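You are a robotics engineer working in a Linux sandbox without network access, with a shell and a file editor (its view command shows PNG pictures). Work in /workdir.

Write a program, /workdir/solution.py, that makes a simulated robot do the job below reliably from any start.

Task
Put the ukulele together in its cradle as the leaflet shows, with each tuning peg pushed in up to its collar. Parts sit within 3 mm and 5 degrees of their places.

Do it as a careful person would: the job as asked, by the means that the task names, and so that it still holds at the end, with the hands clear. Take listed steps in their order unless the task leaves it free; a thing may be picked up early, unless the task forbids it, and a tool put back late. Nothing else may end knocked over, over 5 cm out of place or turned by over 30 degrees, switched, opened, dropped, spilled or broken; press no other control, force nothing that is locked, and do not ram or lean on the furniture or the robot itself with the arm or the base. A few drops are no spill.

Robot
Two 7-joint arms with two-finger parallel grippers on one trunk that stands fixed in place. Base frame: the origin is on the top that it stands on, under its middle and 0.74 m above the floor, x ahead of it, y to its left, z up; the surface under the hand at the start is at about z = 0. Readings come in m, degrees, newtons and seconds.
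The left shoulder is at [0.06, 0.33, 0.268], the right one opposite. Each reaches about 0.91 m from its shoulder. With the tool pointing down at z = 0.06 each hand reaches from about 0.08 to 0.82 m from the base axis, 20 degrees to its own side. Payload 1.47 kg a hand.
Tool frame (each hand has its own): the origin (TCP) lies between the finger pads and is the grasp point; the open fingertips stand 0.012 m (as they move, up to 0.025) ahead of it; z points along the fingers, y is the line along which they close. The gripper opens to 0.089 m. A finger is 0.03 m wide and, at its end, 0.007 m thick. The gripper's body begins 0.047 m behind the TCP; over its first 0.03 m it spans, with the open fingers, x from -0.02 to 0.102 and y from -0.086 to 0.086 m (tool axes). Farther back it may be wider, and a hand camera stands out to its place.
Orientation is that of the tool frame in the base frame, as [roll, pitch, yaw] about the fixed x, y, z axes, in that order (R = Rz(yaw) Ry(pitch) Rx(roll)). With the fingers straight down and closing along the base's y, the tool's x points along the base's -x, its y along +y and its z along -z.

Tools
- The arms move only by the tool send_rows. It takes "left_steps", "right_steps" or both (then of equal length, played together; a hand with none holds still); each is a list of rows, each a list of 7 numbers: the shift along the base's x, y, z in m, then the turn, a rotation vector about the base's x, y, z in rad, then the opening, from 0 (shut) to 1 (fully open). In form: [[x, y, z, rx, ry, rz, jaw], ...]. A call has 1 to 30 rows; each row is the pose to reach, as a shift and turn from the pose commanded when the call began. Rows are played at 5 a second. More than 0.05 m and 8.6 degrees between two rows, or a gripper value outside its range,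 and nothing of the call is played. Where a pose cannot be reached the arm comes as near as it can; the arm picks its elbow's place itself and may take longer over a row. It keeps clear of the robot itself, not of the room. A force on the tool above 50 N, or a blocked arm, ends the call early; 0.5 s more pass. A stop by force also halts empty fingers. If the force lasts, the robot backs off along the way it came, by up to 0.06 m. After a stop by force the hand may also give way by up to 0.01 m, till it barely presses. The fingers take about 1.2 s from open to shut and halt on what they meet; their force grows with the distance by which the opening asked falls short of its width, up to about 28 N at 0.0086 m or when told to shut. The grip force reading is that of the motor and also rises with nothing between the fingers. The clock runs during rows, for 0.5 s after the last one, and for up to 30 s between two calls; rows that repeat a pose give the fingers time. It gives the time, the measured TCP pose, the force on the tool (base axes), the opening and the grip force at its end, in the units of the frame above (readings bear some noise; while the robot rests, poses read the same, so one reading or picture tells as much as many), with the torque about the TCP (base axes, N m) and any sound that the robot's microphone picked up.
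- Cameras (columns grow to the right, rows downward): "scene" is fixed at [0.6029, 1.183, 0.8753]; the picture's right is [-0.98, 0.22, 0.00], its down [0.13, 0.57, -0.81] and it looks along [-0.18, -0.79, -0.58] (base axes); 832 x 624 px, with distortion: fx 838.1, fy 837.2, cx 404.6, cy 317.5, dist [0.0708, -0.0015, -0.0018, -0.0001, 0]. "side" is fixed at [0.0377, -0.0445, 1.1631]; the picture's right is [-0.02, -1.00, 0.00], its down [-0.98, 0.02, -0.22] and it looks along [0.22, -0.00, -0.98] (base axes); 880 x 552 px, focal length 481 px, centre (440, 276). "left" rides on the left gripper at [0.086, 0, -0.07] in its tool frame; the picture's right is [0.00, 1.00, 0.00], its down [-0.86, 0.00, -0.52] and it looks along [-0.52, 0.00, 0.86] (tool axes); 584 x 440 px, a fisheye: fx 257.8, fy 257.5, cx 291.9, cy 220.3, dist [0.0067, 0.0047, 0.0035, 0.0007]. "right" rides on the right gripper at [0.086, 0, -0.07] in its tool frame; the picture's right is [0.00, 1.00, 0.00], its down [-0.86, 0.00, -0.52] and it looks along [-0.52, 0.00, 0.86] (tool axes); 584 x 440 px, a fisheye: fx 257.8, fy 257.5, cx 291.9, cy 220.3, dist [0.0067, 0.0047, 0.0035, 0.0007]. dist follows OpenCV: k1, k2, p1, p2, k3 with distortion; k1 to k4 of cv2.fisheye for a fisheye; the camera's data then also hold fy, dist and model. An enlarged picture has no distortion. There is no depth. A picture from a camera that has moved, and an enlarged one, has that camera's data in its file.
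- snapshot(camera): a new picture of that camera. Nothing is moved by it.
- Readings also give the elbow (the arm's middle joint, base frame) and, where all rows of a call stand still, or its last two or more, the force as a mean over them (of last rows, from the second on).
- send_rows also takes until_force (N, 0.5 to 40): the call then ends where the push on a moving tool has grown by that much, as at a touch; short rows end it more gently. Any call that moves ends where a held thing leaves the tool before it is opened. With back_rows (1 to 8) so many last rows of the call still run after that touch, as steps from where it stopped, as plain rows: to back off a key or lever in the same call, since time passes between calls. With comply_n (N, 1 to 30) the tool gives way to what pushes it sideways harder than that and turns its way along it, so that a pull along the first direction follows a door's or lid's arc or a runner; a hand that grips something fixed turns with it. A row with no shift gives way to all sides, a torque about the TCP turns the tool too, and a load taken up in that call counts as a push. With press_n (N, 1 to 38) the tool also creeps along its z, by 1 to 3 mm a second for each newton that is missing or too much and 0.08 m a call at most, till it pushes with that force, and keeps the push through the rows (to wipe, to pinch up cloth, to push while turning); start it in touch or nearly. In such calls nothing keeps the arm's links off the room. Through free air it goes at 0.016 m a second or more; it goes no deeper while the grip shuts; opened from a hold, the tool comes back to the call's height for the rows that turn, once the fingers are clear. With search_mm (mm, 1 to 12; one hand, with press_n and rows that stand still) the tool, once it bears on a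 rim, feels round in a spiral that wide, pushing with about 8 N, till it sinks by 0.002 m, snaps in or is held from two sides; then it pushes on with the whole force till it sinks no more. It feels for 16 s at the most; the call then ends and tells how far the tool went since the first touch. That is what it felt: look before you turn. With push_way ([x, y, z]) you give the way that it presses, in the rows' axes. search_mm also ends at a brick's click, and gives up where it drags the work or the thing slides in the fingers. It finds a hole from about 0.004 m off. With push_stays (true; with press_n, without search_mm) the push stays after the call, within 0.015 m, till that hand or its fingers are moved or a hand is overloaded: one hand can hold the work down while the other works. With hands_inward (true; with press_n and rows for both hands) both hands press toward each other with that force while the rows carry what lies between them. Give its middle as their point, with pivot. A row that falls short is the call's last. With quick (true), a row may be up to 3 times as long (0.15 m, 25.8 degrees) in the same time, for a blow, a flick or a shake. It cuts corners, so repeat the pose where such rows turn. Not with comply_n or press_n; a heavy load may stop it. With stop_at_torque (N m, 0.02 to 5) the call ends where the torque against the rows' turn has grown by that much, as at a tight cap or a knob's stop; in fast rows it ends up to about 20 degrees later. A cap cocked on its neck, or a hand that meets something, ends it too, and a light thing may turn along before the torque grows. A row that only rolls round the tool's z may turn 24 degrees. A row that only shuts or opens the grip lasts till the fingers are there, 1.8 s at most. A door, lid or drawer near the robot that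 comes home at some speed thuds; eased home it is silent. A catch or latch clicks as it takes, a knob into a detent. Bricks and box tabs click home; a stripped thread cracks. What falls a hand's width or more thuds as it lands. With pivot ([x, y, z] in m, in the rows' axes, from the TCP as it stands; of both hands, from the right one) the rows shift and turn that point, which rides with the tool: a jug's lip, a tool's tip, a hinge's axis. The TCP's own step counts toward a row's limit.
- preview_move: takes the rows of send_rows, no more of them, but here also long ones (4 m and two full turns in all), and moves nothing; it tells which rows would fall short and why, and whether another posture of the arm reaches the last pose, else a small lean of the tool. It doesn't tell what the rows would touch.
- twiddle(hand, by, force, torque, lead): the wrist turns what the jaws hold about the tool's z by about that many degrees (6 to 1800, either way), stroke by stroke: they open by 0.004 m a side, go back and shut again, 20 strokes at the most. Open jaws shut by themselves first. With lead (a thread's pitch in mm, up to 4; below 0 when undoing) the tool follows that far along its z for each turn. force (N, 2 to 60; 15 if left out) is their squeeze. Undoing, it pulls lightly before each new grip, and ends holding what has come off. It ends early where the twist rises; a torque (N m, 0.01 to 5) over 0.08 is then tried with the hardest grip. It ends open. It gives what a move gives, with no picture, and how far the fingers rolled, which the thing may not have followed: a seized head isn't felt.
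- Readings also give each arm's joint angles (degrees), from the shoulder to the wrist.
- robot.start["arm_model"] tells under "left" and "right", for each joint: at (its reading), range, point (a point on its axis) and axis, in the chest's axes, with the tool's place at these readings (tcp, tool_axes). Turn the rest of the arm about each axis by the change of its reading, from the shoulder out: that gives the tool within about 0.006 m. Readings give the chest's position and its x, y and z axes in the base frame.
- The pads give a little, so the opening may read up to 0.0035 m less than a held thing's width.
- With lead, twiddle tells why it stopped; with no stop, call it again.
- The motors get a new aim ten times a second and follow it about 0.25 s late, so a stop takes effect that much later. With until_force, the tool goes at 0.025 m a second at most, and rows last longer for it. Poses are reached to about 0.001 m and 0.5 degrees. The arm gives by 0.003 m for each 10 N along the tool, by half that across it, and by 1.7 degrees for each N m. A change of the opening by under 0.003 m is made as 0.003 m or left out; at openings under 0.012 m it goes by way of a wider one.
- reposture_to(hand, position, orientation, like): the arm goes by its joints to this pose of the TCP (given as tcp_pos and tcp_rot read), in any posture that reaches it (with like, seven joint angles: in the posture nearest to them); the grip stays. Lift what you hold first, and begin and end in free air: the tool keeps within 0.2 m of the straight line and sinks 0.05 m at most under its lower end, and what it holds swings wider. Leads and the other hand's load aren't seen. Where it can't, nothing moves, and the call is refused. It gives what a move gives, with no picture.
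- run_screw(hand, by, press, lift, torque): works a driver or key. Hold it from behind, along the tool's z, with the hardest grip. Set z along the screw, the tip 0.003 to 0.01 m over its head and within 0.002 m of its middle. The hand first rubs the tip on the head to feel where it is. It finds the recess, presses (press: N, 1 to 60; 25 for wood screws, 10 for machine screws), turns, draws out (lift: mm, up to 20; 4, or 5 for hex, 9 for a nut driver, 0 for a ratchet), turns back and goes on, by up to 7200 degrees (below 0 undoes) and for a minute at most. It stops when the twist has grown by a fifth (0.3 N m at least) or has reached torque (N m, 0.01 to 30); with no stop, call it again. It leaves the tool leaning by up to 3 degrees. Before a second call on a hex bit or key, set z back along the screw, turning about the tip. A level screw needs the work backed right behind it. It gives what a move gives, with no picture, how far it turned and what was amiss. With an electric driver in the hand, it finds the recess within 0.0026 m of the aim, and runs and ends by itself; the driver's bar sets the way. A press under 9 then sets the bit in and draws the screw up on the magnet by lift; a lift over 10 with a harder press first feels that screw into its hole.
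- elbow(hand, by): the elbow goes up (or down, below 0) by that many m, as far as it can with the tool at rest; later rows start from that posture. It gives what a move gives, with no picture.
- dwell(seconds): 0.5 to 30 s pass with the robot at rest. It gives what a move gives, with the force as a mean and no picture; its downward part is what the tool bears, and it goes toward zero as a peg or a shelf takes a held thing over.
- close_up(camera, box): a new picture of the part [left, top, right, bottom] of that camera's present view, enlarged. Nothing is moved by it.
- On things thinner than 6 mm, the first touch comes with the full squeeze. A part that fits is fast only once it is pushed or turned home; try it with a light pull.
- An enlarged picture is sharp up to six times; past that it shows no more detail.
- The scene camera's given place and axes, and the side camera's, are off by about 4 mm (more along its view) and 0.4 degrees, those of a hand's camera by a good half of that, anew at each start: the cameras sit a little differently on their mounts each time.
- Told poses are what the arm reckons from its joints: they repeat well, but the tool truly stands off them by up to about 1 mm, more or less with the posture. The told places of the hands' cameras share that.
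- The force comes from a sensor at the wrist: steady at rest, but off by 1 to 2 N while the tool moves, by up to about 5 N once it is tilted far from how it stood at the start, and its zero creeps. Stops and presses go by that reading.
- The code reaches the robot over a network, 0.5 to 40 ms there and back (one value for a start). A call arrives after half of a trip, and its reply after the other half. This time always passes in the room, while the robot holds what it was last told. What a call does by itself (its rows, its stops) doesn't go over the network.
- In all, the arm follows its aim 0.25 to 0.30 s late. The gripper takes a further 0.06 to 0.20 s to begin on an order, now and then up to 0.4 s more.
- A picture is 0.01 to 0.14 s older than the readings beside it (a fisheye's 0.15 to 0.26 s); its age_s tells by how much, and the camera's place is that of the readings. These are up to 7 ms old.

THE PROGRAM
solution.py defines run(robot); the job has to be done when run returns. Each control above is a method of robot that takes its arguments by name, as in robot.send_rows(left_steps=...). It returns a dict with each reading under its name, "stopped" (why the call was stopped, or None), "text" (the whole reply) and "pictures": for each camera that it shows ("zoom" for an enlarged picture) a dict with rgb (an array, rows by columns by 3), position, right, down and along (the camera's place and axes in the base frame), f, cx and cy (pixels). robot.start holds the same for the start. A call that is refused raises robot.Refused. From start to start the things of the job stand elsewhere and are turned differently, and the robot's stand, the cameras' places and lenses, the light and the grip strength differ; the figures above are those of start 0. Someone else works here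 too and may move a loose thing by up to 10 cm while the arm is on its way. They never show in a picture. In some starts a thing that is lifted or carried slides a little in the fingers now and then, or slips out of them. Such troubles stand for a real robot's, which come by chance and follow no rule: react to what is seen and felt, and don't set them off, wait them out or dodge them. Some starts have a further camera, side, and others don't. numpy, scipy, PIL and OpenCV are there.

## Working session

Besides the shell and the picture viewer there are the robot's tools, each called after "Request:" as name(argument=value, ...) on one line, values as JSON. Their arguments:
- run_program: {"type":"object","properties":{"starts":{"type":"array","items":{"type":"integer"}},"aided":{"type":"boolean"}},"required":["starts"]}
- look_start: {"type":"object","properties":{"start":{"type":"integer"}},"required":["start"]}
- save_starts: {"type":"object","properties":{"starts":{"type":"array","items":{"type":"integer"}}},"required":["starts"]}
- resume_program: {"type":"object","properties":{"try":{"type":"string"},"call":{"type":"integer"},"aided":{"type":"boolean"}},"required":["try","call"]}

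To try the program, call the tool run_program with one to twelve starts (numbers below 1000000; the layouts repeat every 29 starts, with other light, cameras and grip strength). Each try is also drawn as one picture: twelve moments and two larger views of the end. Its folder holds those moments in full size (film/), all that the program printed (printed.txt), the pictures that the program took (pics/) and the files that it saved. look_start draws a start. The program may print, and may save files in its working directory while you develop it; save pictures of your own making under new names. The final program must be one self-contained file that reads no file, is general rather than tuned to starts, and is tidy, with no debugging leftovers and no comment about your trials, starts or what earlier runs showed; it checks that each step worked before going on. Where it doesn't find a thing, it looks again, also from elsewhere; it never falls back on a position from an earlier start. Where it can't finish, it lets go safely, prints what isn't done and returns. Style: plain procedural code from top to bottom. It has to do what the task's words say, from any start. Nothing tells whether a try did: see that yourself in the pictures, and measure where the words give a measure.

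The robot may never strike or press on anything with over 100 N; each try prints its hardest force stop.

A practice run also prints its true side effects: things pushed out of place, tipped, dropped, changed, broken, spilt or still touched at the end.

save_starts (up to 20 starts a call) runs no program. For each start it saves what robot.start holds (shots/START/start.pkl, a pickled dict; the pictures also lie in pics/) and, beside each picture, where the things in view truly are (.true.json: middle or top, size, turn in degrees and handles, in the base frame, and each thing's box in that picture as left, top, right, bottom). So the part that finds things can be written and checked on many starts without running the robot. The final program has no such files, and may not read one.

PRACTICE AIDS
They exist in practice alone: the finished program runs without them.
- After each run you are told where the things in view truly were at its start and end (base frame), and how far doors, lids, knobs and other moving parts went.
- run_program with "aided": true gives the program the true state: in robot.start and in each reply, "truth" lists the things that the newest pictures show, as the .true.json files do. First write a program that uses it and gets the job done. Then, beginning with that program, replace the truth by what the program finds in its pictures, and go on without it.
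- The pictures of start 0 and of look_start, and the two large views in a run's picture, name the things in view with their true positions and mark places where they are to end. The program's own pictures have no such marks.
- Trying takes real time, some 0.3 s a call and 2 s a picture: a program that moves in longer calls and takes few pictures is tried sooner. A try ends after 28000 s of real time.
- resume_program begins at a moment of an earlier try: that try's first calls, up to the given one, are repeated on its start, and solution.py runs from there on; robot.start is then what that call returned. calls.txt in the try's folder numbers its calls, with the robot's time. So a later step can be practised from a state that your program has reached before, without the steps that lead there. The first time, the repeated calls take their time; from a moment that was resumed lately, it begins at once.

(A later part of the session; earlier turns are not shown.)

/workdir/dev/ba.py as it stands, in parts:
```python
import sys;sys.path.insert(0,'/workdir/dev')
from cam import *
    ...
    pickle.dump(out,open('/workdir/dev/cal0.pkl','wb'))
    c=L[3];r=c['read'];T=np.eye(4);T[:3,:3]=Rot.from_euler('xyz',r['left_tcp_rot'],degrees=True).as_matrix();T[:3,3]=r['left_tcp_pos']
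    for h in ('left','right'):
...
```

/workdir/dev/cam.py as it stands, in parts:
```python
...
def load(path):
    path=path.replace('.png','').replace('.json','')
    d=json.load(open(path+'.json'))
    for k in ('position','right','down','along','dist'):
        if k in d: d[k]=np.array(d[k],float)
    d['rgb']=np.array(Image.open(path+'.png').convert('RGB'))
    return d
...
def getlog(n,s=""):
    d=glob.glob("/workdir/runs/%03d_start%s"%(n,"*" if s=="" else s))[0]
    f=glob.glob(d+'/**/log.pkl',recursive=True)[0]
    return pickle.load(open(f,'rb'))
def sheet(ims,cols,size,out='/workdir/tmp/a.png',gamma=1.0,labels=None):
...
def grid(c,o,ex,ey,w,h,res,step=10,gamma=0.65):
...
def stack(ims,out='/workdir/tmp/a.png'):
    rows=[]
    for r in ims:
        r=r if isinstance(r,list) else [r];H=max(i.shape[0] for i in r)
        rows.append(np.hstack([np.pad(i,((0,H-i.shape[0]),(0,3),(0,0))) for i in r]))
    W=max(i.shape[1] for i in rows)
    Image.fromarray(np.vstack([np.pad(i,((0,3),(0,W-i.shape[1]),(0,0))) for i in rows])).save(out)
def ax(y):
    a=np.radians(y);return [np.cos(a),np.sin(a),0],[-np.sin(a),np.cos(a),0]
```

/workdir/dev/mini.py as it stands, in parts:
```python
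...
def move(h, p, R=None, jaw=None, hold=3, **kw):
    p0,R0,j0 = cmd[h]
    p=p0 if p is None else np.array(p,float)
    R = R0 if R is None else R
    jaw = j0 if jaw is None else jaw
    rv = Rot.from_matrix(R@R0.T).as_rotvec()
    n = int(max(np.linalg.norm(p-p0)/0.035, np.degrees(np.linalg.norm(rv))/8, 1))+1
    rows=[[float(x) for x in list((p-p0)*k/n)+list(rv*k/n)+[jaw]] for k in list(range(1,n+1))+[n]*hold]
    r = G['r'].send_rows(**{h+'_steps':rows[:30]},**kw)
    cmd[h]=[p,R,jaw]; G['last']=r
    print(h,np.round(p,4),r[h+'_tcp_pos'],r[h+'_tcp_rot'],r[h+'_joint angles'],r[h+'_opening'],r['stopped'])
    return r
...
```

View /workdir/tmp/a.png

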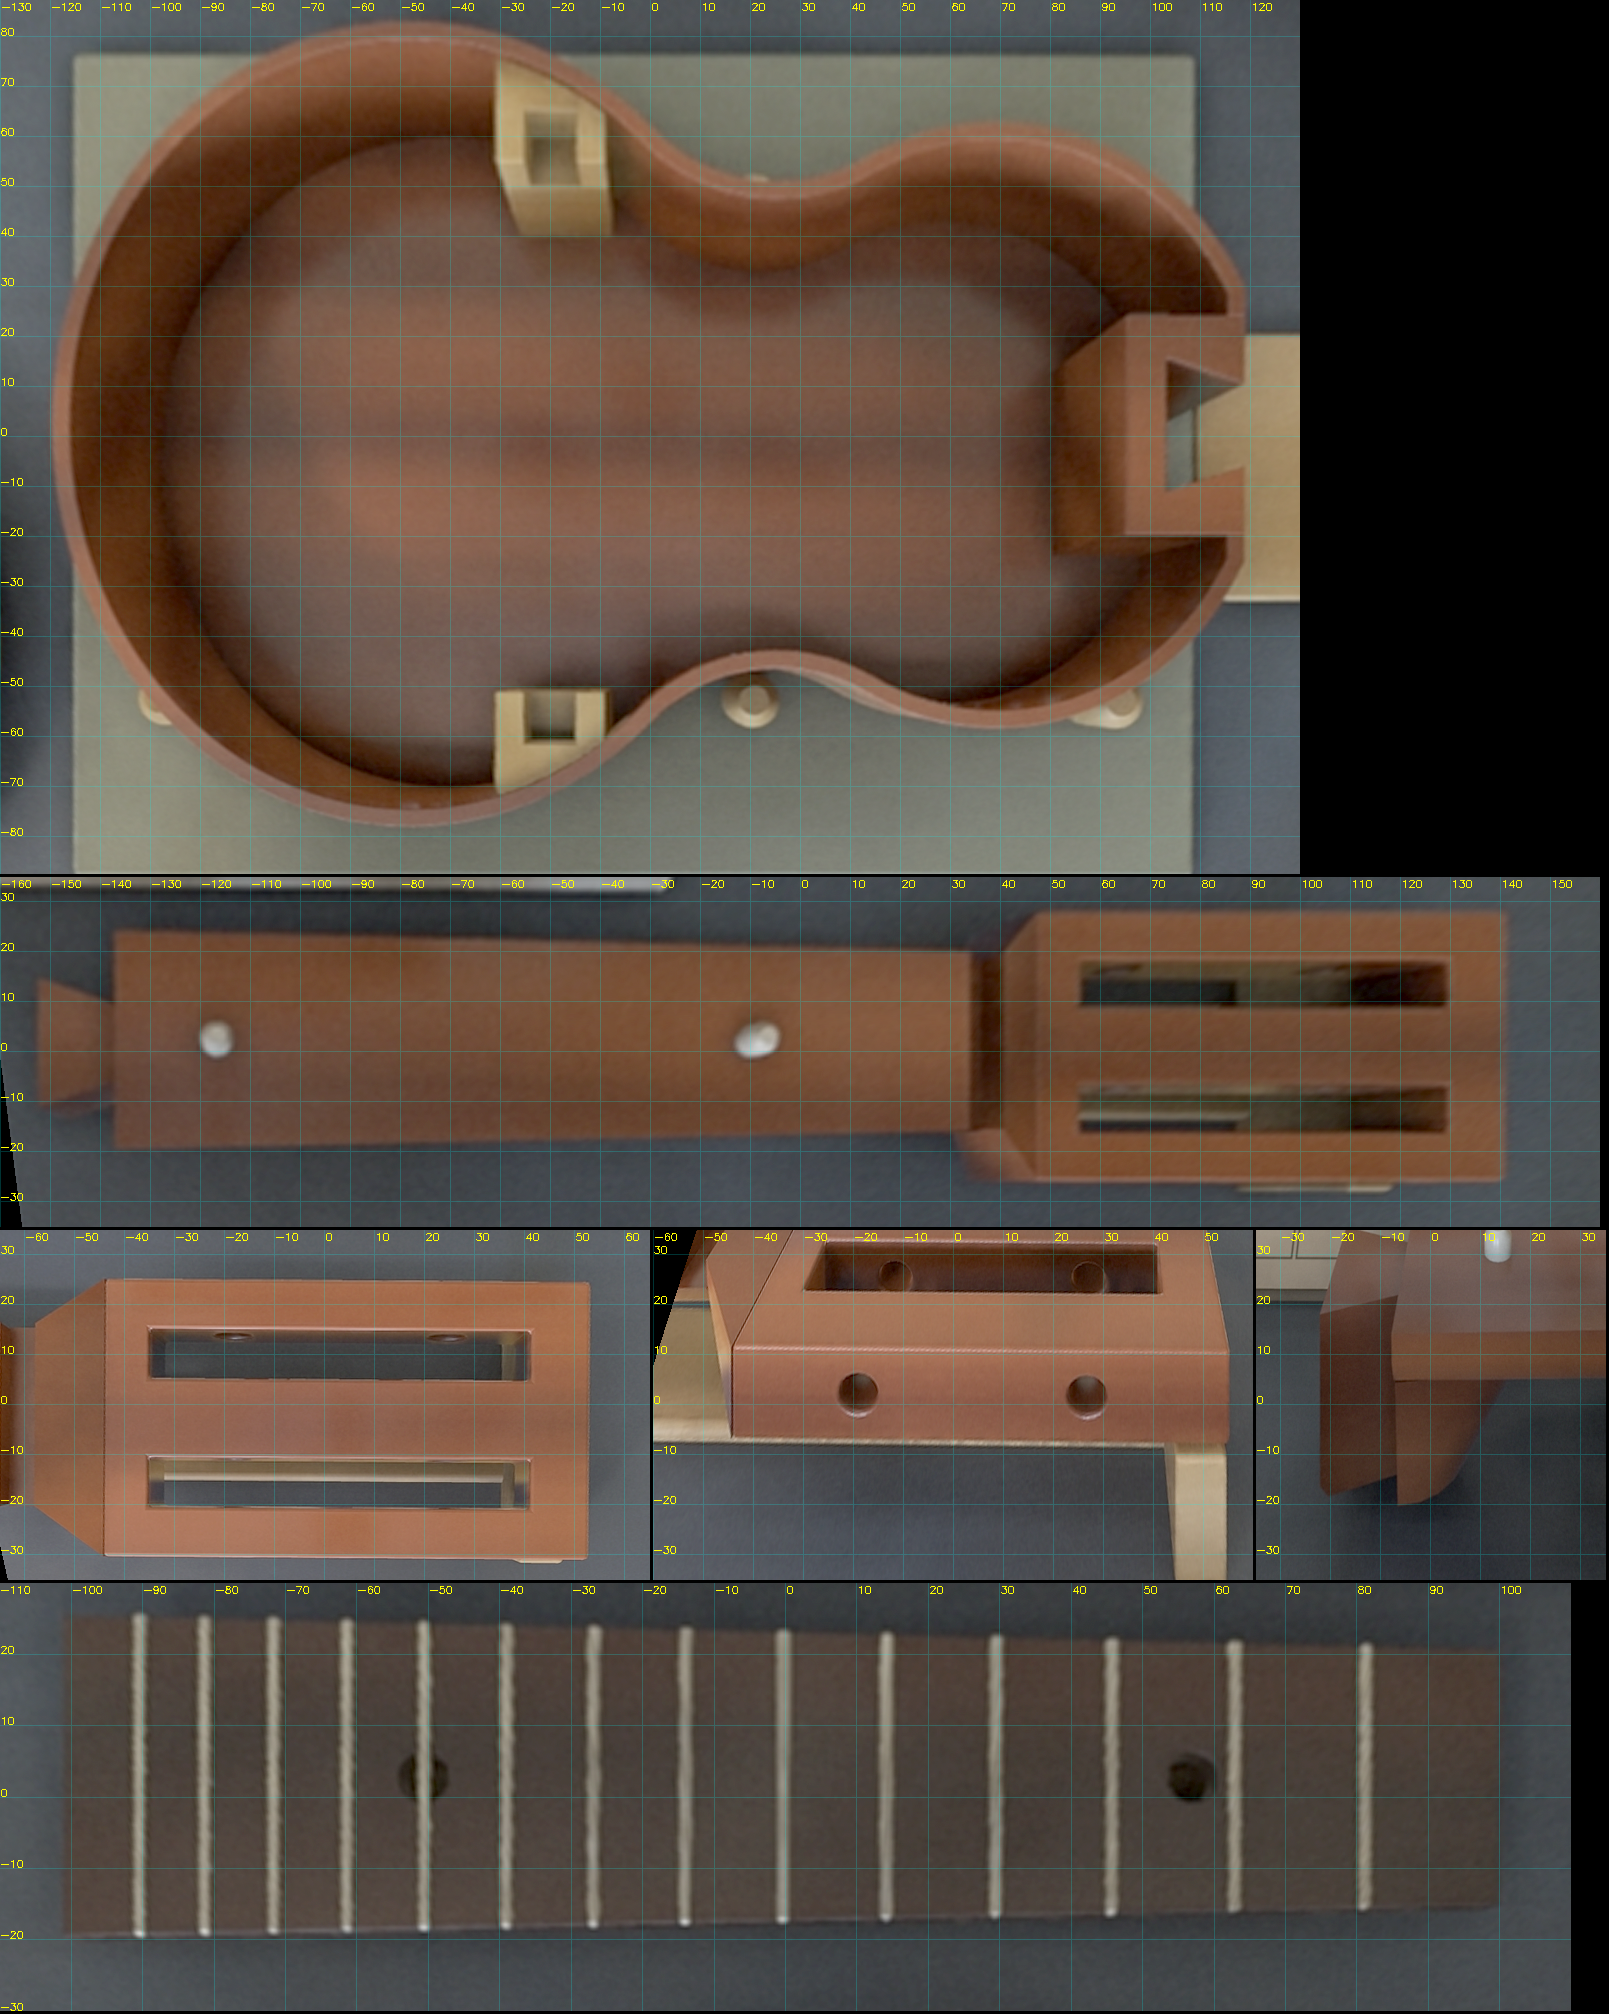

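```bash
cd /workdir; mkdir -p src; cat > src/a_base.py <<'E'
"""Assemble the ukulele kit in its cradle, in the order of the leaflet.

Parts are found in hand-camera pictures and located by fitting their edges.
Each one is gripped, measured again in the fingers together with its seat,
fed in under force control and checked afterwards.
Poses are 4x4 matrices in metres; the shapes of the parts are given in mm.
"""
import itertools

import cv2
import numpy as np
from scipy.interpolate import CubicSpline
from scipy.spatial import ConvexHull
from scipy.spatial.transform import Rotation

MM = 0.001
DEG = np.pi / 180
UP = np.array([0.0, 0.0, 1.0])
HANDS = ("left", "right")


# ---------------------------------------------------------------- poses

def shift(x=0.0, y=0.0, z=0.0):
    pose = np.eye(4)
    pose[:3, 3] = x, y, z
    return pose


def shift_mm(x=0.0, y=0.0, z=0.0):
    return shift(x * MM, y * MM, z * MM)


def turn(axis, degrees):
    pose = np.eye(4)
    i, j = {"x": (1, 2), "y": (2, 0), "z": (0, 1)}[axis]
    pose[i, i] = pose[j, j] = np.cos(degrees * DEG)
    pose[j, i] = np.sin(degrees * DEG)
    pose[i, j] = -pose[j, i]
    return pose


def inv(pose):
    back = np.eye(4)
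    back[:3, :3] = pose[:3, :3].T
    back[:3, 3] = -pose[:3, 3] @ pose[:3, :3]
    return back


def apply(pose, points):
    return np.asarray(points, float) @ pose[:3, :3].T + pose[:3, 3]


def norm(vectors):
    return np.linalg.norm(vectors, axis=-1)


def unit(vectors):
    return np.asarray(vectors, float) / (norm(vectors)[..., None] + 1e-12)


def nudged(pose, step):
    """The pose after a shift and a turn about its own origin, in base axes."""
    new = pose.copy()
    new[:3, :3] = Rotation.from_rotvec(step[3:]).as_matrix() @ pose[:3, :3]
    new[:3, 3] += step[:3]
    return new


def step_between(start, end):
    """The shift and rotation vector that nudge start to end."""
    spin = Rotation.from_matrix(end[:3, :3] @ start[:3, :3].T).as_rotvec()
    return np.concatenate([end[:3, 3] - start[:3, 3], spin])


def gap(start, end):
    """Distance in mm and angle in degrees between two poses."""
    step = step_between(start, end)
    return norm(step[:3]) / MM, norm(step[3:]) / DEG


def spread(mm, degrees):
    """Standard deviations of a pose; each argument is one number or three."""
    return np.concatenate([np.ones(3) * mm * MM, np.ones(3) * degrees * DEG])


E
cat > src/b_shape.py <<'E'
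# ---------------------------------------------------------------- shapes

def solid(points, drawn=True):
    """A convex piece: its edges (ends and face normals) and its face planes."""
    points = np.array(points, float) * MM
    hull = ConvexHull(points)
    edges = []
    for face, neighbours in enumerate(hull.neighbors):
        for corner, other in enumerate(neighbours):
            first, second = hull.equations[[face, other], :3]
            if drawn and other > face and first @ second < 0.9995:
                edges.append([*points[np.delete(hull.simplices[face], corner)], first, second])
    return {"edges": edges, "planes": [np.unique(hull.equations.round(7), axis=0)]}


def line(points, normal=UP, closed=True):
    """Edges that lie in a face: a marking, or the rim of a hole."""
    points = np.array(points, float) * MM
    pairs = list(zip(points, np.roll(points, -1, axis=0)))
    return {"edges": [[a, b, normal, normal] for a, b in pairs[:None if closed else -1]], "planes": []}


def corners(xs, ys, zs):
    return list(itertools.product(xs, ys, zs))


def both(value):
    return -value, value


def rectangle(xs, ys, z):
    return [(xs[0], ys[0], z), (xs[1], ys[0], z), (xs[1], ys[1], z), (xs[0], ys[1], z)]


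def circle(radius, centre, axis=2, sides=24):
    angles = np.arange(sides) * 2 * np.pi / sides
    flat = np.c_[radius * np.cos(angles), radius * np.sin(angles), np.zeros(sides)]
    return list(np.roll(flat, axis + 1, axis=1) + centre)


def model_of(pieces, spacing=1.0):
    """Join pieces into a model: points along all edges, and the solids that hide them."""
    samples = []
    for a, b, first, second in (edge for piece in pieces for edge in piece["edges"]):
        count = max(1, int(norm(b - a) / (spacing * MM)))
        for share in (np.arange(count) + 0.5) / count:
            samples.append([a + share * (b - a), unit(b - a), first, second])
    point, way, first, second = np.array(samples, float).transpose(1, 0, 2)
    bend = np.sum(first * second, axis=1)
    return {"point": point, "way": way, "first": first, "second": second,
            "smooth": (bend > 0.8) & (bend < 0.9999),
            "solids": [planes for piece in pieces for planes in piece["planes"]]}


E
cat > src/d_fit.py <<'E'
# ---------------------------------------------------------------- fitting edges

def pixels(view, points):
    """Where base-frame points lie in an undistorted picture."""
    local = apply(inv(view["pose"]), points)
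    return view["f"] * local[..., :2] / np.maximum(local[..., 2:], 1e-4) + view["centre"]


def in_picture(view, spots, margin=2):
    size = np.array(view["image"].shape[1::-1])
    return np.all((spots > margin) & (spots < size - 1 - margin), axis=-1)


def colours_at(image, spots):
    spots = spots.astype(np.float32)
    return cv2.remap(image, spots[..., 0], spots[..., 1], cv2.INTER_LINEAR, borderMode=cv2.BORDER_REPLICATE)


def hidden_by(model, pose, eye, points):
    """Which of the points the model's solids hide from the eye."""
    eye, points = apply(inv(pose), eye), apply(inv(pose), points)
    hidden = np.zeros(len(points), bool)
    for planes in model["solids"]:
        height = points @ planes[:, :3].T + planes[:, 3] + 0.05 * MM
        slope = (eye - points) @ planes[:, :3].T
        crossing = -height / np.where(slope == 0, 1e-12, slope)
        enters = np.where(slope < 0, crossing, 0).max(axis=1, initial=0)
        leaves = np.where(slope >= 0, crossing, 1).min(axis=1, initial=1)
        hidden |= enters < leaves
    return hidden


def visible_edges(model, pose, view, screens=()):
    """Indices of the model's edge points that the view should show."""
    eye = view["pose"][:3, 3]
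    sight = unit(apply(inv(pose), eye) - model["point"])
    first, second = (np.sum(sight * model[side], axis=1) for side in ("first", "second"))
    shown = np.where(model["smooth"], first * second < 0, np.maximum(first, second) > 0.03)
    shown &= np.abs(np.sum(sight * model["way"], axis=1)) < 0.97
    points = apply(pose, model["point"])
    index = np.flatnonzero(shown & in_picture(view, pixels(view, points), 4))
    for screen, screen_pose in [(model, pose), *view["screens"], *screens]:
        index = index[~hidden_by(screen, screen_pose, eye, points[index])]
    return index


def find_edges(model, pose, view, index, reach):
    """Search across the model's edges, up to reach metres to either side.

    Gives the edge points, the direction in which each was searched, how far that
    way the picture's edge lies, how clear it is (0 to 1) and the size of a pixel.
    """
    points = apply(pose, model["point"][index])
    ways = model["way"][index] @ pose[:3, :3].T
    across = unit(np.cross(ways, points - view["pose"][:3, 3]))
    spots = pixels(view, points)
    tangent = unit(pixels(view, points + ways * 1e-4) - spots)
    normal = tangent[:, ::-1] * [1, -1]
    pixel = 1e-4 / (np.sum((pixels(view, points + across * 1e-4) - spots) * normal, axis=1) + 1e-9)
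    span = max(reach / np.median(np.abs(pixel)), 2.5)
    stride = max(0.7, span / 24)
    steps = np.arange(-int(span / stride) - 2, int(span / stride) + 3) * stride
    lanes = spots[:, None] + steps[None, :, None] * normal[:, None]
    profile = sum(colours_at(view["image"], lanes + side * tangent[:, None]) for side in (-2, -1, 0, 1, 2)) / 5
    contrast = norm(profile[:, 2:] - profile[:, :-2])
    before, peak, after = contrast[:, :-2], contrast[:, 1:-1], contrast[:, 2:]
    clarity = np.where((peak >= before) & (peak > after), peak ** 2 / (peak ** 2 + view["grain"] ** 2), 0)
    merit = clarity * peak ** 0.25 * np.exp(-1.5 * (steps[2:-2] / span) ** 2)
    best = np.arange(len(index)), merit.argmax(axis=1)
    curve = np.minimum(before[best] - 2 * peak[best] + after[best], -1e-6)
    fine = np.clip(0.5 * (before[best] - after[best]) / curve, -1, 1)
    return points, across, (steps[2:-2][best[1]] + fine * stride) * pixel, clarity[best], np.abs(pixel)


def edge_equations(model, pose, view, index, reach):
    """Weighted linear equations for the nudge that lays the model on the picture's edges."""
    points, across, offset, clarity, pixel = find_edges(model, pose, view, index, reach)
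    scale = np.maximum(0.3 * reach, 0.6 * pixel)
    weight = clarity / np.sqrt(1 + (offset / scale) ** 4) / (2 * scale)
    rows = np.c_[across, np.cross(points - pose[:3, 3], across)]
    return rows * weight[:, None], offset * weight


def edge_score(model, pose, views, screens=()):
    """The share of the model's visible edges that the pictures confirm."""
    confirmed = []
    for view in views:
        index = visible_edges(model, pose, view, screens)
        if len(index):
            _, _, offset, clarity, pixel = find_edges(model, pose, view, index, 0.5 * MM)
            confirmed.extend(clarity * np.exp(-(offset / np.maximum(0.4 * MM, 1.1 * pixel)) ** 2))
    return np.sum(confirmed) / max(len(confirmed), 40)


def fit(model, guess, views, doubt, reach=4.0, screens=(), axes=None, start=None):
    """Refine a pose on the pictures' edges; gives the pose and its edge score.

    doubt is the spread of the guess, along the base's axes or those of the pose axes.
    """
    frame = np.eye(3) if axes is None else axes[:3, :3]
    belief = np.kron(np.eye(2), frame.T) / doubt[:, None]
    pose = guess if start is None else start
    for radius in np.geomspace(reach, 0.35, 2 + int(np.log2(reach / 0.35) * 1.5)) * MM:
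        shown = [(view, visible_edges(model, pose, view, screens)) for view in views]
        for _ in range(3):
            system = [edge_equations(model, pose, view, index, radius) for view, index in shown if len(index)]
            system.append((belief, belief @ step_between(pose, guess)))
            rows, sides = (np.concatenate(column) for column in zip(*system))
            pose = nudged(pose, np.linalg.lstsq(rows, sides, rcond=None)[0])
    return pose, edge_score(model, pose, views, screens)


E
cat > dev/mfit.py <<'E'
# parametric model fitting (development only)
import sys;sys.path.insert(0,'/workdir/dev')
from cam import *
for f in ('a_base','b_shape','d_fit'): exec(open(f'/workdir/src/{f}.py').read())
from scipy.spatial import cKDTree
def Tof(c):
    T=np.eye(4);R=np.stack([c['right'],c['down'],c['along']],1);T[:3,:3]=Rotation.from_matrix(R).as_matrix();T[:3,3]=c['position'];return T
def grip_model(w):
    tip=12+np.sqrt(55**2-(35.465-(89-w)/2)**2)-42.039
    P=[solid(corners((-40,44),both(90),(-150,-45)),False)]
    for s in (-1,1):
        P.append(solid(corners(both(17),(s*(w/2-1.5),s*(w/2+9)),(tip+2,tip-45))+corners(both(17),(s*(w/2+30),),(tip-45,tip-75)),False))
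    return {'solids':[p for q in P for p in q['planes']]}
def mkview(c,X=np.eye(4),cal=None):
    r=c['read'];h=c['hand'];T=np.eye(4);T[:3,:3]=Rotation.from_euler('xyz',r[h+'_tcp_rot'],degrees=True).as_matrix();T[:3,3]=r[h+'_tcp_pos']
    return dict(told=Tof(c),pose=Tof(c)@X,f=c['f'],centre=np.array([c['cx']-.5,c['cy']-.5]),image=cv2.GaussianBlur(c['rgb'].astype(np.float32),(0,0),0.7),grain=4.0,screens=[(grip_model(r[h+'_opening']*1e3),T)],cal=cal,rgb=c['rgb'])
def draw(view,items,gamma=0.65,screens=(),crop=None,S=2):
    im=(255*(np.clip(view['rgb'] if 'rgb' in view else view['image'],0,255)/255.)**gamma).astype(np.uint8);im=cv2.resize(im,None,fx=S,fy=S,interpolation=cv2.INTER_CUBIC)
    allp=[]
    for model,pose in items:
        idx=visible_edges(model,pose,view,screens)
        if not len(idx): continue
        P,_,off,cl,px=find_edges(model,pose,view,idx,0.5*MM)
        ok=cl*np.exp(-(off/np.maximum(0.4*MM,1.1*px))**2)>0.5
        for (u,v),o in zip((pixels(view,P)+.5)*S-.5,ok):
            cv2.circle(im,(int(round(u)),int(round(v))),1,(0,255,0) if o else (255,0,255),-1);allp.append((u,v))
    if crop and allp:
        a=np.array(allp);c=(a.max(0)+a.min(0))/2;r=int((a.max(0)-a.min(0)).max()/2+crop)
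        im=cv2.getRectSubPix(im,(2*r,2*r),(float(c[0]),float(c[1])))
    return im
def joint(objs,cals,free_cal=True,radii=(4,3,2,1.5,1,.7,.5,.4,.4),verbose=True):
    """objs: list of dict(build, par(dict), free(list), inst=[dict(pose,doubt,views)])"""
    for o in objs:
        o['par0']=dict(o['par'])
        for i in o['inst']: i.setdefault('prior',i['pose'].copy())
    for rad in radii:
      for it in range(2):
        col=0;cc={}
        for k in cals: cc[k]=col;col+=6
        for o in objs:
            o['col']=col;col+=len(o['free'])
            for i in o['inst']: i['col']=col;col+=6
        A=[];b=[]
        def add(blocks,side):
            M=np.zeros((len(side),col))
            for c,B in blocks: M[:,c:c+B.shape[1]]+=B
            A.append(M);b.append(side)
        for k in cals:
            W=np.diag(1/spread(3,.3)) if free_cal else np.eye(6)*1e8
            add([(cc[k],W)],W@step_between(cals[k],np.eye(4)) if free_cal else np.zeros(6))
        for o in objs:
            m=o['model']=o['build'](o['par']);D=[]
            for n in o['free']:
                m2=o['build'](dict(o['par'],**{n:o['par'][n]+0.02}))
                key=lambda m:np.c_[m['point'],0.003*(m['way'][:,:,None]*m['way'][:,None,:]).reshape(-1,9),0.002*(m['first']+m['second'])]
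                j=cKDTree(key(m2)).query(key(m))[1];d=m2['point'][j]-m['point'];d-=m2['way'][j]*np.sum(d*m2['way'][j],1)[:,None]
                d/=0.02;d[norm(d)>4e-3]=0;D.append(d)
            D=np.array(D).reshape(len(D),len(m['point']),3)
            if o['free']:
                w=1/(3 if rad<2.5 else .3)
                add([(o['col'],np.eye(len(o['free']))*w)],np.array([o['par0'][n]-o['par'][n] for n in o['free']])*w)
            for i in o['inst']:
                W=np.diag(1/i['doubt']);add([(i['col'],W)],W@step_between(i['pose'],i['prior']))
                for v in i['views']:
                    v['pose']=v['told']@cals[v['cal']]
                    idx=visible_edges(m,i['pose'],v,i.get('screens',()))
                    if not len(idx): continue
                    rows,side=edge_equations(m,i['pose'],v,idx,rad*MM)
                    P=apply(i['pose'],m['point'][idx]);R=v['told'][:3,:3]
                    Jc=-np.c_[rows[:,:3]@R,np.cross(P-v['pose'][:3,3],rows[:,:3])@R]
                    Jp=np.einsum('kni,ni->nk',D[:,idx]@i['pose'][:3,:3].T,rows[:,:3])
                    add([(i['col'],rows),(cc[v['cal']],Jc),(o['col'],Jp)],side)
        A=np.vstack(A);b=np.concatenate(b);s=norm(A.T);H=(A/s).T@(A/s);x=np.linalg.solve(H,(A/s).T@b)/s;sd=np.sqrt(np.diag(np.linalg.inv(H)))/s
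        for k in cals: cals[k]=nudged(cals[k],x[cc[k]:cc[k]+6])
        for o in objs:
            for j,n in enumerate(o['free']): o['par'][n]+=x[o['col']+j]
            for i in o['inst']: i['pose']=nudged(i['pose'],x[i['col']:i['col']+6])
    if verbose:
        if free_cal:
            for k in cals: s=step_between(np.eye(4),cals[k]);print('cal',k,(s[:3]/MM).round(2),(s[3:]/DEG).round(3))
        for o in objs:
            o['model']=o['build'](o['par'])
            print(o['build'].__name__,' '.join(f"{n}={o['par'][n]:.2f}"+(f"(±{sd[o['col']+j]:.1f})" if sd[o['col']+j]>.1 else '') for j,n in enumerate(o['free'])))
            for i in o['inst']:
                for v in i['views']: v['pose']=v['told']@cals[v['cal']]
                print('   ',(i['pose'][:3,3]/MM).round(2),Rotation.from_matrix(i['pose'][:3,:3]).as_euler('xyz',degrees=True).round(2),[float(round(edge_score(o['model'],i['pose'],[v],i.get('screens',())),2)) for v in i['views']])
E
cat > dev/m1.py <<'E'
from mfit import *
K=np.array([(-120,0),(-116.5,24),(-106,48),(-90,66.5),(-70,77.5),(-48,81),(-26,76),(-10,67),(0,58),(12,50.5),(25,48.5),(38,51),(52,58),(69,61),(86,58),(102,48.5),(113,36.5),(120,26)],float)
T=np.gradient(K,axis=0);T[0]=(0,1);N=unit(np.c_[-T[:,1],T[:,0]]);N[-1]=(0,1)
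def outline(p,inset=0):
    k=K+N*np.array([p[f'k{i}'] for i in range(len(K))])[:,None];k[-1,0]=p['front']
    k=np.vstack([k[:0:-1]*[1,-1],k]);t=np.r_[0,np.cumsum(norm(np.diff(np.vstack([K[:0:-1]*[1,-1],K]),axis=0)))]
    s=CubicSpline(t,k);u=np.linspace(0,t[-1],200);d=unit(s(u,1))
    return s(u)+inset*np.c_[d[:,1],-d[:,0]]
def at(o,z): return np.c_[o,np.full(len(o),z)]
def body(p):
    P=[line(at(outline(p),0),closed=False),line(at(outline(p,p['wall'])[2:-2],0),closed=False)]
    f=p['front']
    P.append(line([(f,26,0),(f,p['m0'],0),(p['mx'],p['m1'],0),(p['mx'],-p['m1'],0),(f,-p['m0'],0),(f,-26,0)],closed=False))
    P.append(line([(115,p['by'],0),(p['bx'],p['by'],0),(p['bx'],-p['by'],0),(115,-p['by'],0)],closed=False))
    for s in (-1,1):
        z=p['pz']
        P.append(line([(p['o0'],s*72,z),(p['o0'],s*p['py0'],z),(p['p0'],s*p['py0'],z),(p['p0'],s*p['py1'],z),(p['p1'],s*p['py1'],z),(p['p1'],s*p['py0'],z),(p['o1'],s*p['py0'],z),(p['o1'],s*61,z)],closed=False))
    o=outline(p,1)
    P.append(line(rectangle((p['mat0'],p['mat1']),both(p['maty']),p['matz'])))
    return model_of(P,2)
bp=dict({f'k{i}':0. for i in range(len(K))},front=120,wall=3.2,m0=8.5,m1=13.3,mx=104,bx=96,by=22.3,pz=-1,o0=-31,o1=-8.5,p0=-25,p1=-14.5,py0=54,py1=64.3,mat0=-135,mat1=135,maty=100,matz=-52)
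if __name__=='__main__':
    A=getlog(4);B=getlog(5,0)
    stack([[grid(A[1],[.32,.18,.008],*ax(-90),.3,.22,.0005,20),grid(A[11],[.32,.18,.008],*ax(-90),.3,.22,.0005,20)],
      [grid(A[20],[.273,.451,.022],*ax(96),.26,.175,.0003),grid(B[45],[.187,-.296,.012],*ax(0),.08,.08,.00014,5)],
      [grid(B[43],[.288,-.179,.009],*ax(45),.09,.04,.00013,5),grid(A[34],[.394,-.388,.02],*ax(0),.07,.04,.0001,5)]])
E
cd dev; python3 m1.py
```

```text
(no output)
```

View /workdir/tmp/a.png

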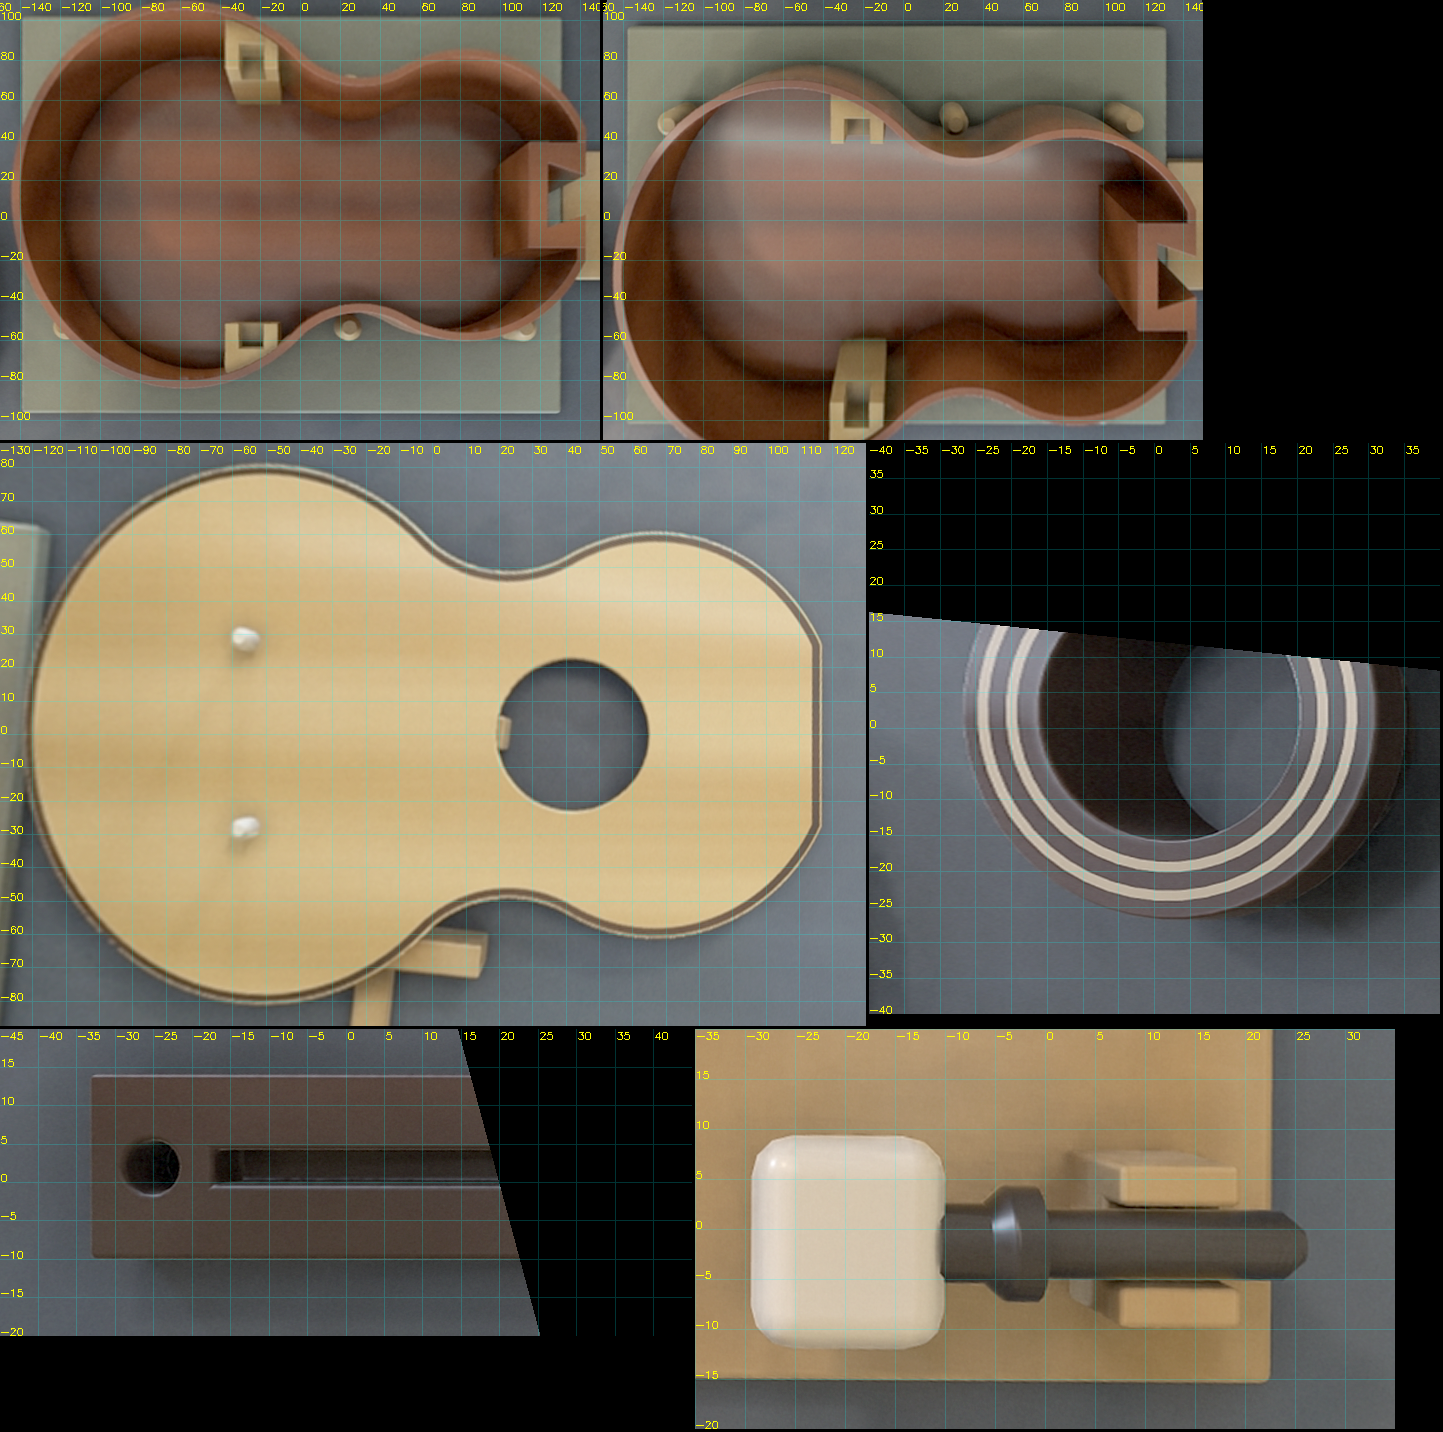

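```bash
cd /workdir; cat > dev/m2.py <<'E'
from m1 import *
bp.update(mat0=-139,mat1=131,maty=99)
def pin(x,y,p): return solid(circle(p['pr'],(x,y,0),sides=16)+circle(p['pr'],(x,y,p['ph0']),sides=16)+circle(p['pr1'],(x,y,p['ph']),sides=16))
def board(p):
    P=[]
    for ins in (0,p['i0'],p['i1']):
        o=outline(p,ins);o=o[o[:,0]<=p['front']-ins+.01]
        P.append(line(at(o,0),closed=False));P.append(line([(p['front']-ins,-24,0),(p['front']-ins,24,0)],closed=False))
    P+=[line(circle(p['hr'],(p['hx'],0,0),sides=72))]+[pin(p['px'],s*p['py'],p) for s in (-1,1)]
    return model_of(P,2)
dp=dict({f'k{i}':0. for i in range(len(K))},front=120,i0=1,i1=3,hr=23,hx=44,px=-53,py=28,pr=3,pr1=1.6,ph0=6.5,ph=8.5)
def neck(p):
    P=[solid(corners((0,),both(p['t0']),(p['tz'],p['tb']))+corners((p['tx'],),both(p['t1']),(p['tz'],p['tb'])))]
    P.append(solid(corners((0,),both(p['w0']),(0,p['sz']))+corners((p['nx'],),both(p['w1']),(0,p['sz']))))
    P.append(solid(corners((p['h0'],p['h1']),both(p['hw']),(p['hz'],p['hb']))))
    P.append(solid(corners((p['nx2'],),both(p['w2']),(p['rz'],p['rb']))+corners((p['h0'],),both(p['hw']),(p['hz'],p['hb']))))
    for s in (-1,1):
        P.append(line(rectangle((p['s0'],p['s1']),(s*p['sy0'],s*p['sy1']),p['hz'])))
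        for x in (p['g0'],p['g1']): P.append(line(circle(p['gr'],(x,s*p['hw'],p['gz']),axis=1),(0,s,0)))
    P+=[pin(p['p0'],0,p),pin(p['p1'],0,p)]
    return model_of(P,1.5)
np_=dict(t0=8,t1=13,tx=-15.5,tz=-4,tb=-40,w0=21.7,w1=18,w2=18,sz=-9,nx=171.5,nx2=178,h0=193,h1=290.5,hw=28,hz=-6,hb=-24,rz=0,rb=-16,s0=201,s1=279,sy0=8,sy1=18,g0=217,g1=263,gr=4,gz=-15,p0=20,p1=128,pr=3,pr1=1.6,ph0=3.5,ph=5.5)
def fret(p):
    P=[solid(corners((p['x0'],),both(p['w0']),(0,p['th']))+corners((101,),both(p['w1']),(0,p['th'])))]
    for n in range(1,15):
        x=p['f0']-p['L']*(1-2**(-n/12));w=np.interp(x,[-101,101],[22,17.5])-1
        for s in (-1,1): P.append(line([(x+s*p['fw'],-w,p['fz']),(x+s*p['fw'],w,p['fz'])],closed=False))
    P+=[line(circle(p['hr'],(p[k],0,0))) for k in ('h0','h1')]
    return model_of(P,2)
fp=dict(x0=-101,w0=22.5,w1=18,th=-5.5,f0=101,L=346,fw=.9,fz=.3,hr=3.5,h0=-50.5,h1=57.5)
def ring(p):
    P=[solid(circle(p['R'],(0,0,0),sides=72)+circle(p['R'],(0,0,p['fl']),sides=72)),solid(circle(p['sr'],(0,0,p['fl']),sides=72)+circle(p['sr'],(0,0,p['b']),sides=72))]
    P+=[line(circle(p[k],(0,0,0),sides=72)) for k in ('r0','r1','r2','r3','r4')]
    return model_of(P,2)
rp=dict(R=29,fl=-5,sr=22.5,b=-12,r0=18.3,r1=21.2,r2=22.8,r3=25.3,r4=26.9)
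def bridge(p):
    P=[solid(corners(both(p['l']),both(p['w']),(0,p['h']))),line(rectangle(both(p['sl']),both(p['sw']),0))]+[line(circle(p['hr'],(s*p['hx'],0,0))) for s in (-1,1)]
    return model_of(P)
gp=dict(l=36,w=12,h=-9,sl=20,sw=2.4,hr=3.7,hx=28)
def bar(p): return model_of([solid(corners(both(p['l']),both(p['w']),(0,p['h'])))])
def peg(p):
    pts=[];r=p['br']
    for a in np.linspace(0,np.pi/2,4):
        for b in np.linspace(0,np.pi/2,4):
            d=r*np.array([np.cos(a)*np.cos(b),np.sin(a)*np.cos(b),np.sin(b)])-r
            pts+=corners((p['b0']-d[0],p['b1']+d[0]),both(p['bw']+d[1]),both(p['bh']+d[2]))
    c=lambda r,x: circle(r,(x,0,0),axis=0,sides=20)
    return model_of([solid(pts),solid(c(p['nr'],p['b1']-1)+c(p['nr'],p['c0']+1)),solid(c(p['nr'],p['c0'])+c(p['cr'],p['c1'])+c(p['cr'],0)),solid(c(p['sr'],-1)+c(p['sr'],p['s1'])+c(p['tr'],p['s2']))],.7)
pp=dict(br=3.5,b0=-29,b1=-10,bw=10.5,bh=6,nr=3.9,c0=-6,c1=-3.2,cr=5.7,sr=3.4,s1=22.7,s2=25.3,tr=1.8)
A=getlog(4);B={s:getlog(5,s) for s in (0,29,58)};B[0]=B[0]+A
def V(s,*tags): return [mkview(c,cal=(s,c['hand'])) for c in B[s] if c['tag'] in tags]
def I(s,x,y,z,yaw,tags,d=spread(2,[.05,.05,2])): return dict(pose=shift_mm(x,y,z)@turn('z',yaw),doubt=d,views=V(s,*tags))
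def O(build,par,inst,fixed=()): return dict(build=build,par=par,free=[k for k in par if k not in fixed],inst=inst)
if __name__=='__main__':
    cals={(s,h):np.eye(4) for s in B for h in HANDS}
    ob=O(body,bp,[I(0,320,180,60,-90,['body','mortise','bracket'],spread([.5,.5,.1],[.02,.02,.1]))],['front'])
    ob['inst'][0]['views']=[v for v in ob['inst'][0]['views'] if v['image'].shape[0]==584]
    od=O(board,dp,[I(0,273,451,23,96,['board','boardpin'],spread(1,[.5,.5,1]))],['front'])
    joint([ob,od],{(0,'left'):cals[0,'left']} and cals,radii=(6,5,4,3,2,1.5,1,.7,.5,.4,.4))
    pickle.dump((cals,bp,dp),open('fit1.pkl','wb'))
    sheet([draw(v,[(o['model'],o['inst'][0]['pose'])]) for o,ks in ((ob,(0,4,5)),(od,(0,2,5))) for v in [o['inst'][0]['views'][k] for k in ks]],3,560)
E
cd dev; time python3 m2.py | grep -v '\[0. 0. 0.\]'
```

```text
cal (0, 'left') [-0.82 -1.32 -2.1 ] [ 0.194 -0.007  0.033]
body k0=-0.50(±0.1) k1=-0.23 k2=-0.46 k3=-0.92 k4=-0.68 k5=-0.12 k6=0.96 k7=1.49 k8=1.76 k9=1.12 k10=0.37 k11=-0.06 k12=-0.41 k13=-0.18 k14=0.34 k15=1.09 k16=1.58 k17=1.10(±0.3) wall=3.54 m0=8.03 m1=13.42 mx=104.09 bx=96.13 by=22.01 pz=-3.01 o0=-30.69 o1=-8.67 p0=-25.06 p1=-14.33 py0=53.78 py1=64.28 mat0=-139.45(±0.1) mat1=131.94 maty=99.82 matz=-53.14
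    [319.71 180.12  60.02] [ -0.    -0.   -90.09] [0.83, 0.75, 0.86, 0.79, 0.85, 0.72, 0.77, 0.75, 0.71, 0.8, 0.56, 0.86]
board k0=0.36(±0.1) k1=0.71 k2=0.49 k3=-0.02 k4=-0.62(±0.1) k5=-0.73(±0.1) k6=0.17(±0.1) k7=-0.02(±0.1) k8=-0.56(±0.2) k9=0.10(±0.2) k10=0.04(±0.1) k11=0.34(±0.1) k12=-0.17(±0.1) k13=-0.12(±0.1) k14=0.17(±0.1) k15=-0.22(±0.1) k16=-0.01(±0.1) k17=-3.20(±0.6) i0=1.37 i1=1.39 hr=22.65 hx=44.55(±0.1) px=-52.64 py=27.91 pr=3.07 pr1=1.66 ph0=7.36(±0.3) ph=10.38
    [272.43 451.59  21.36] [ 0.16 -0.25 96.23] [0.69, 0.64, 0.65, 0.63, 0.68, 0.75]
real	0m27.973s
user	0m29.921s
sys	0m0.546s
```

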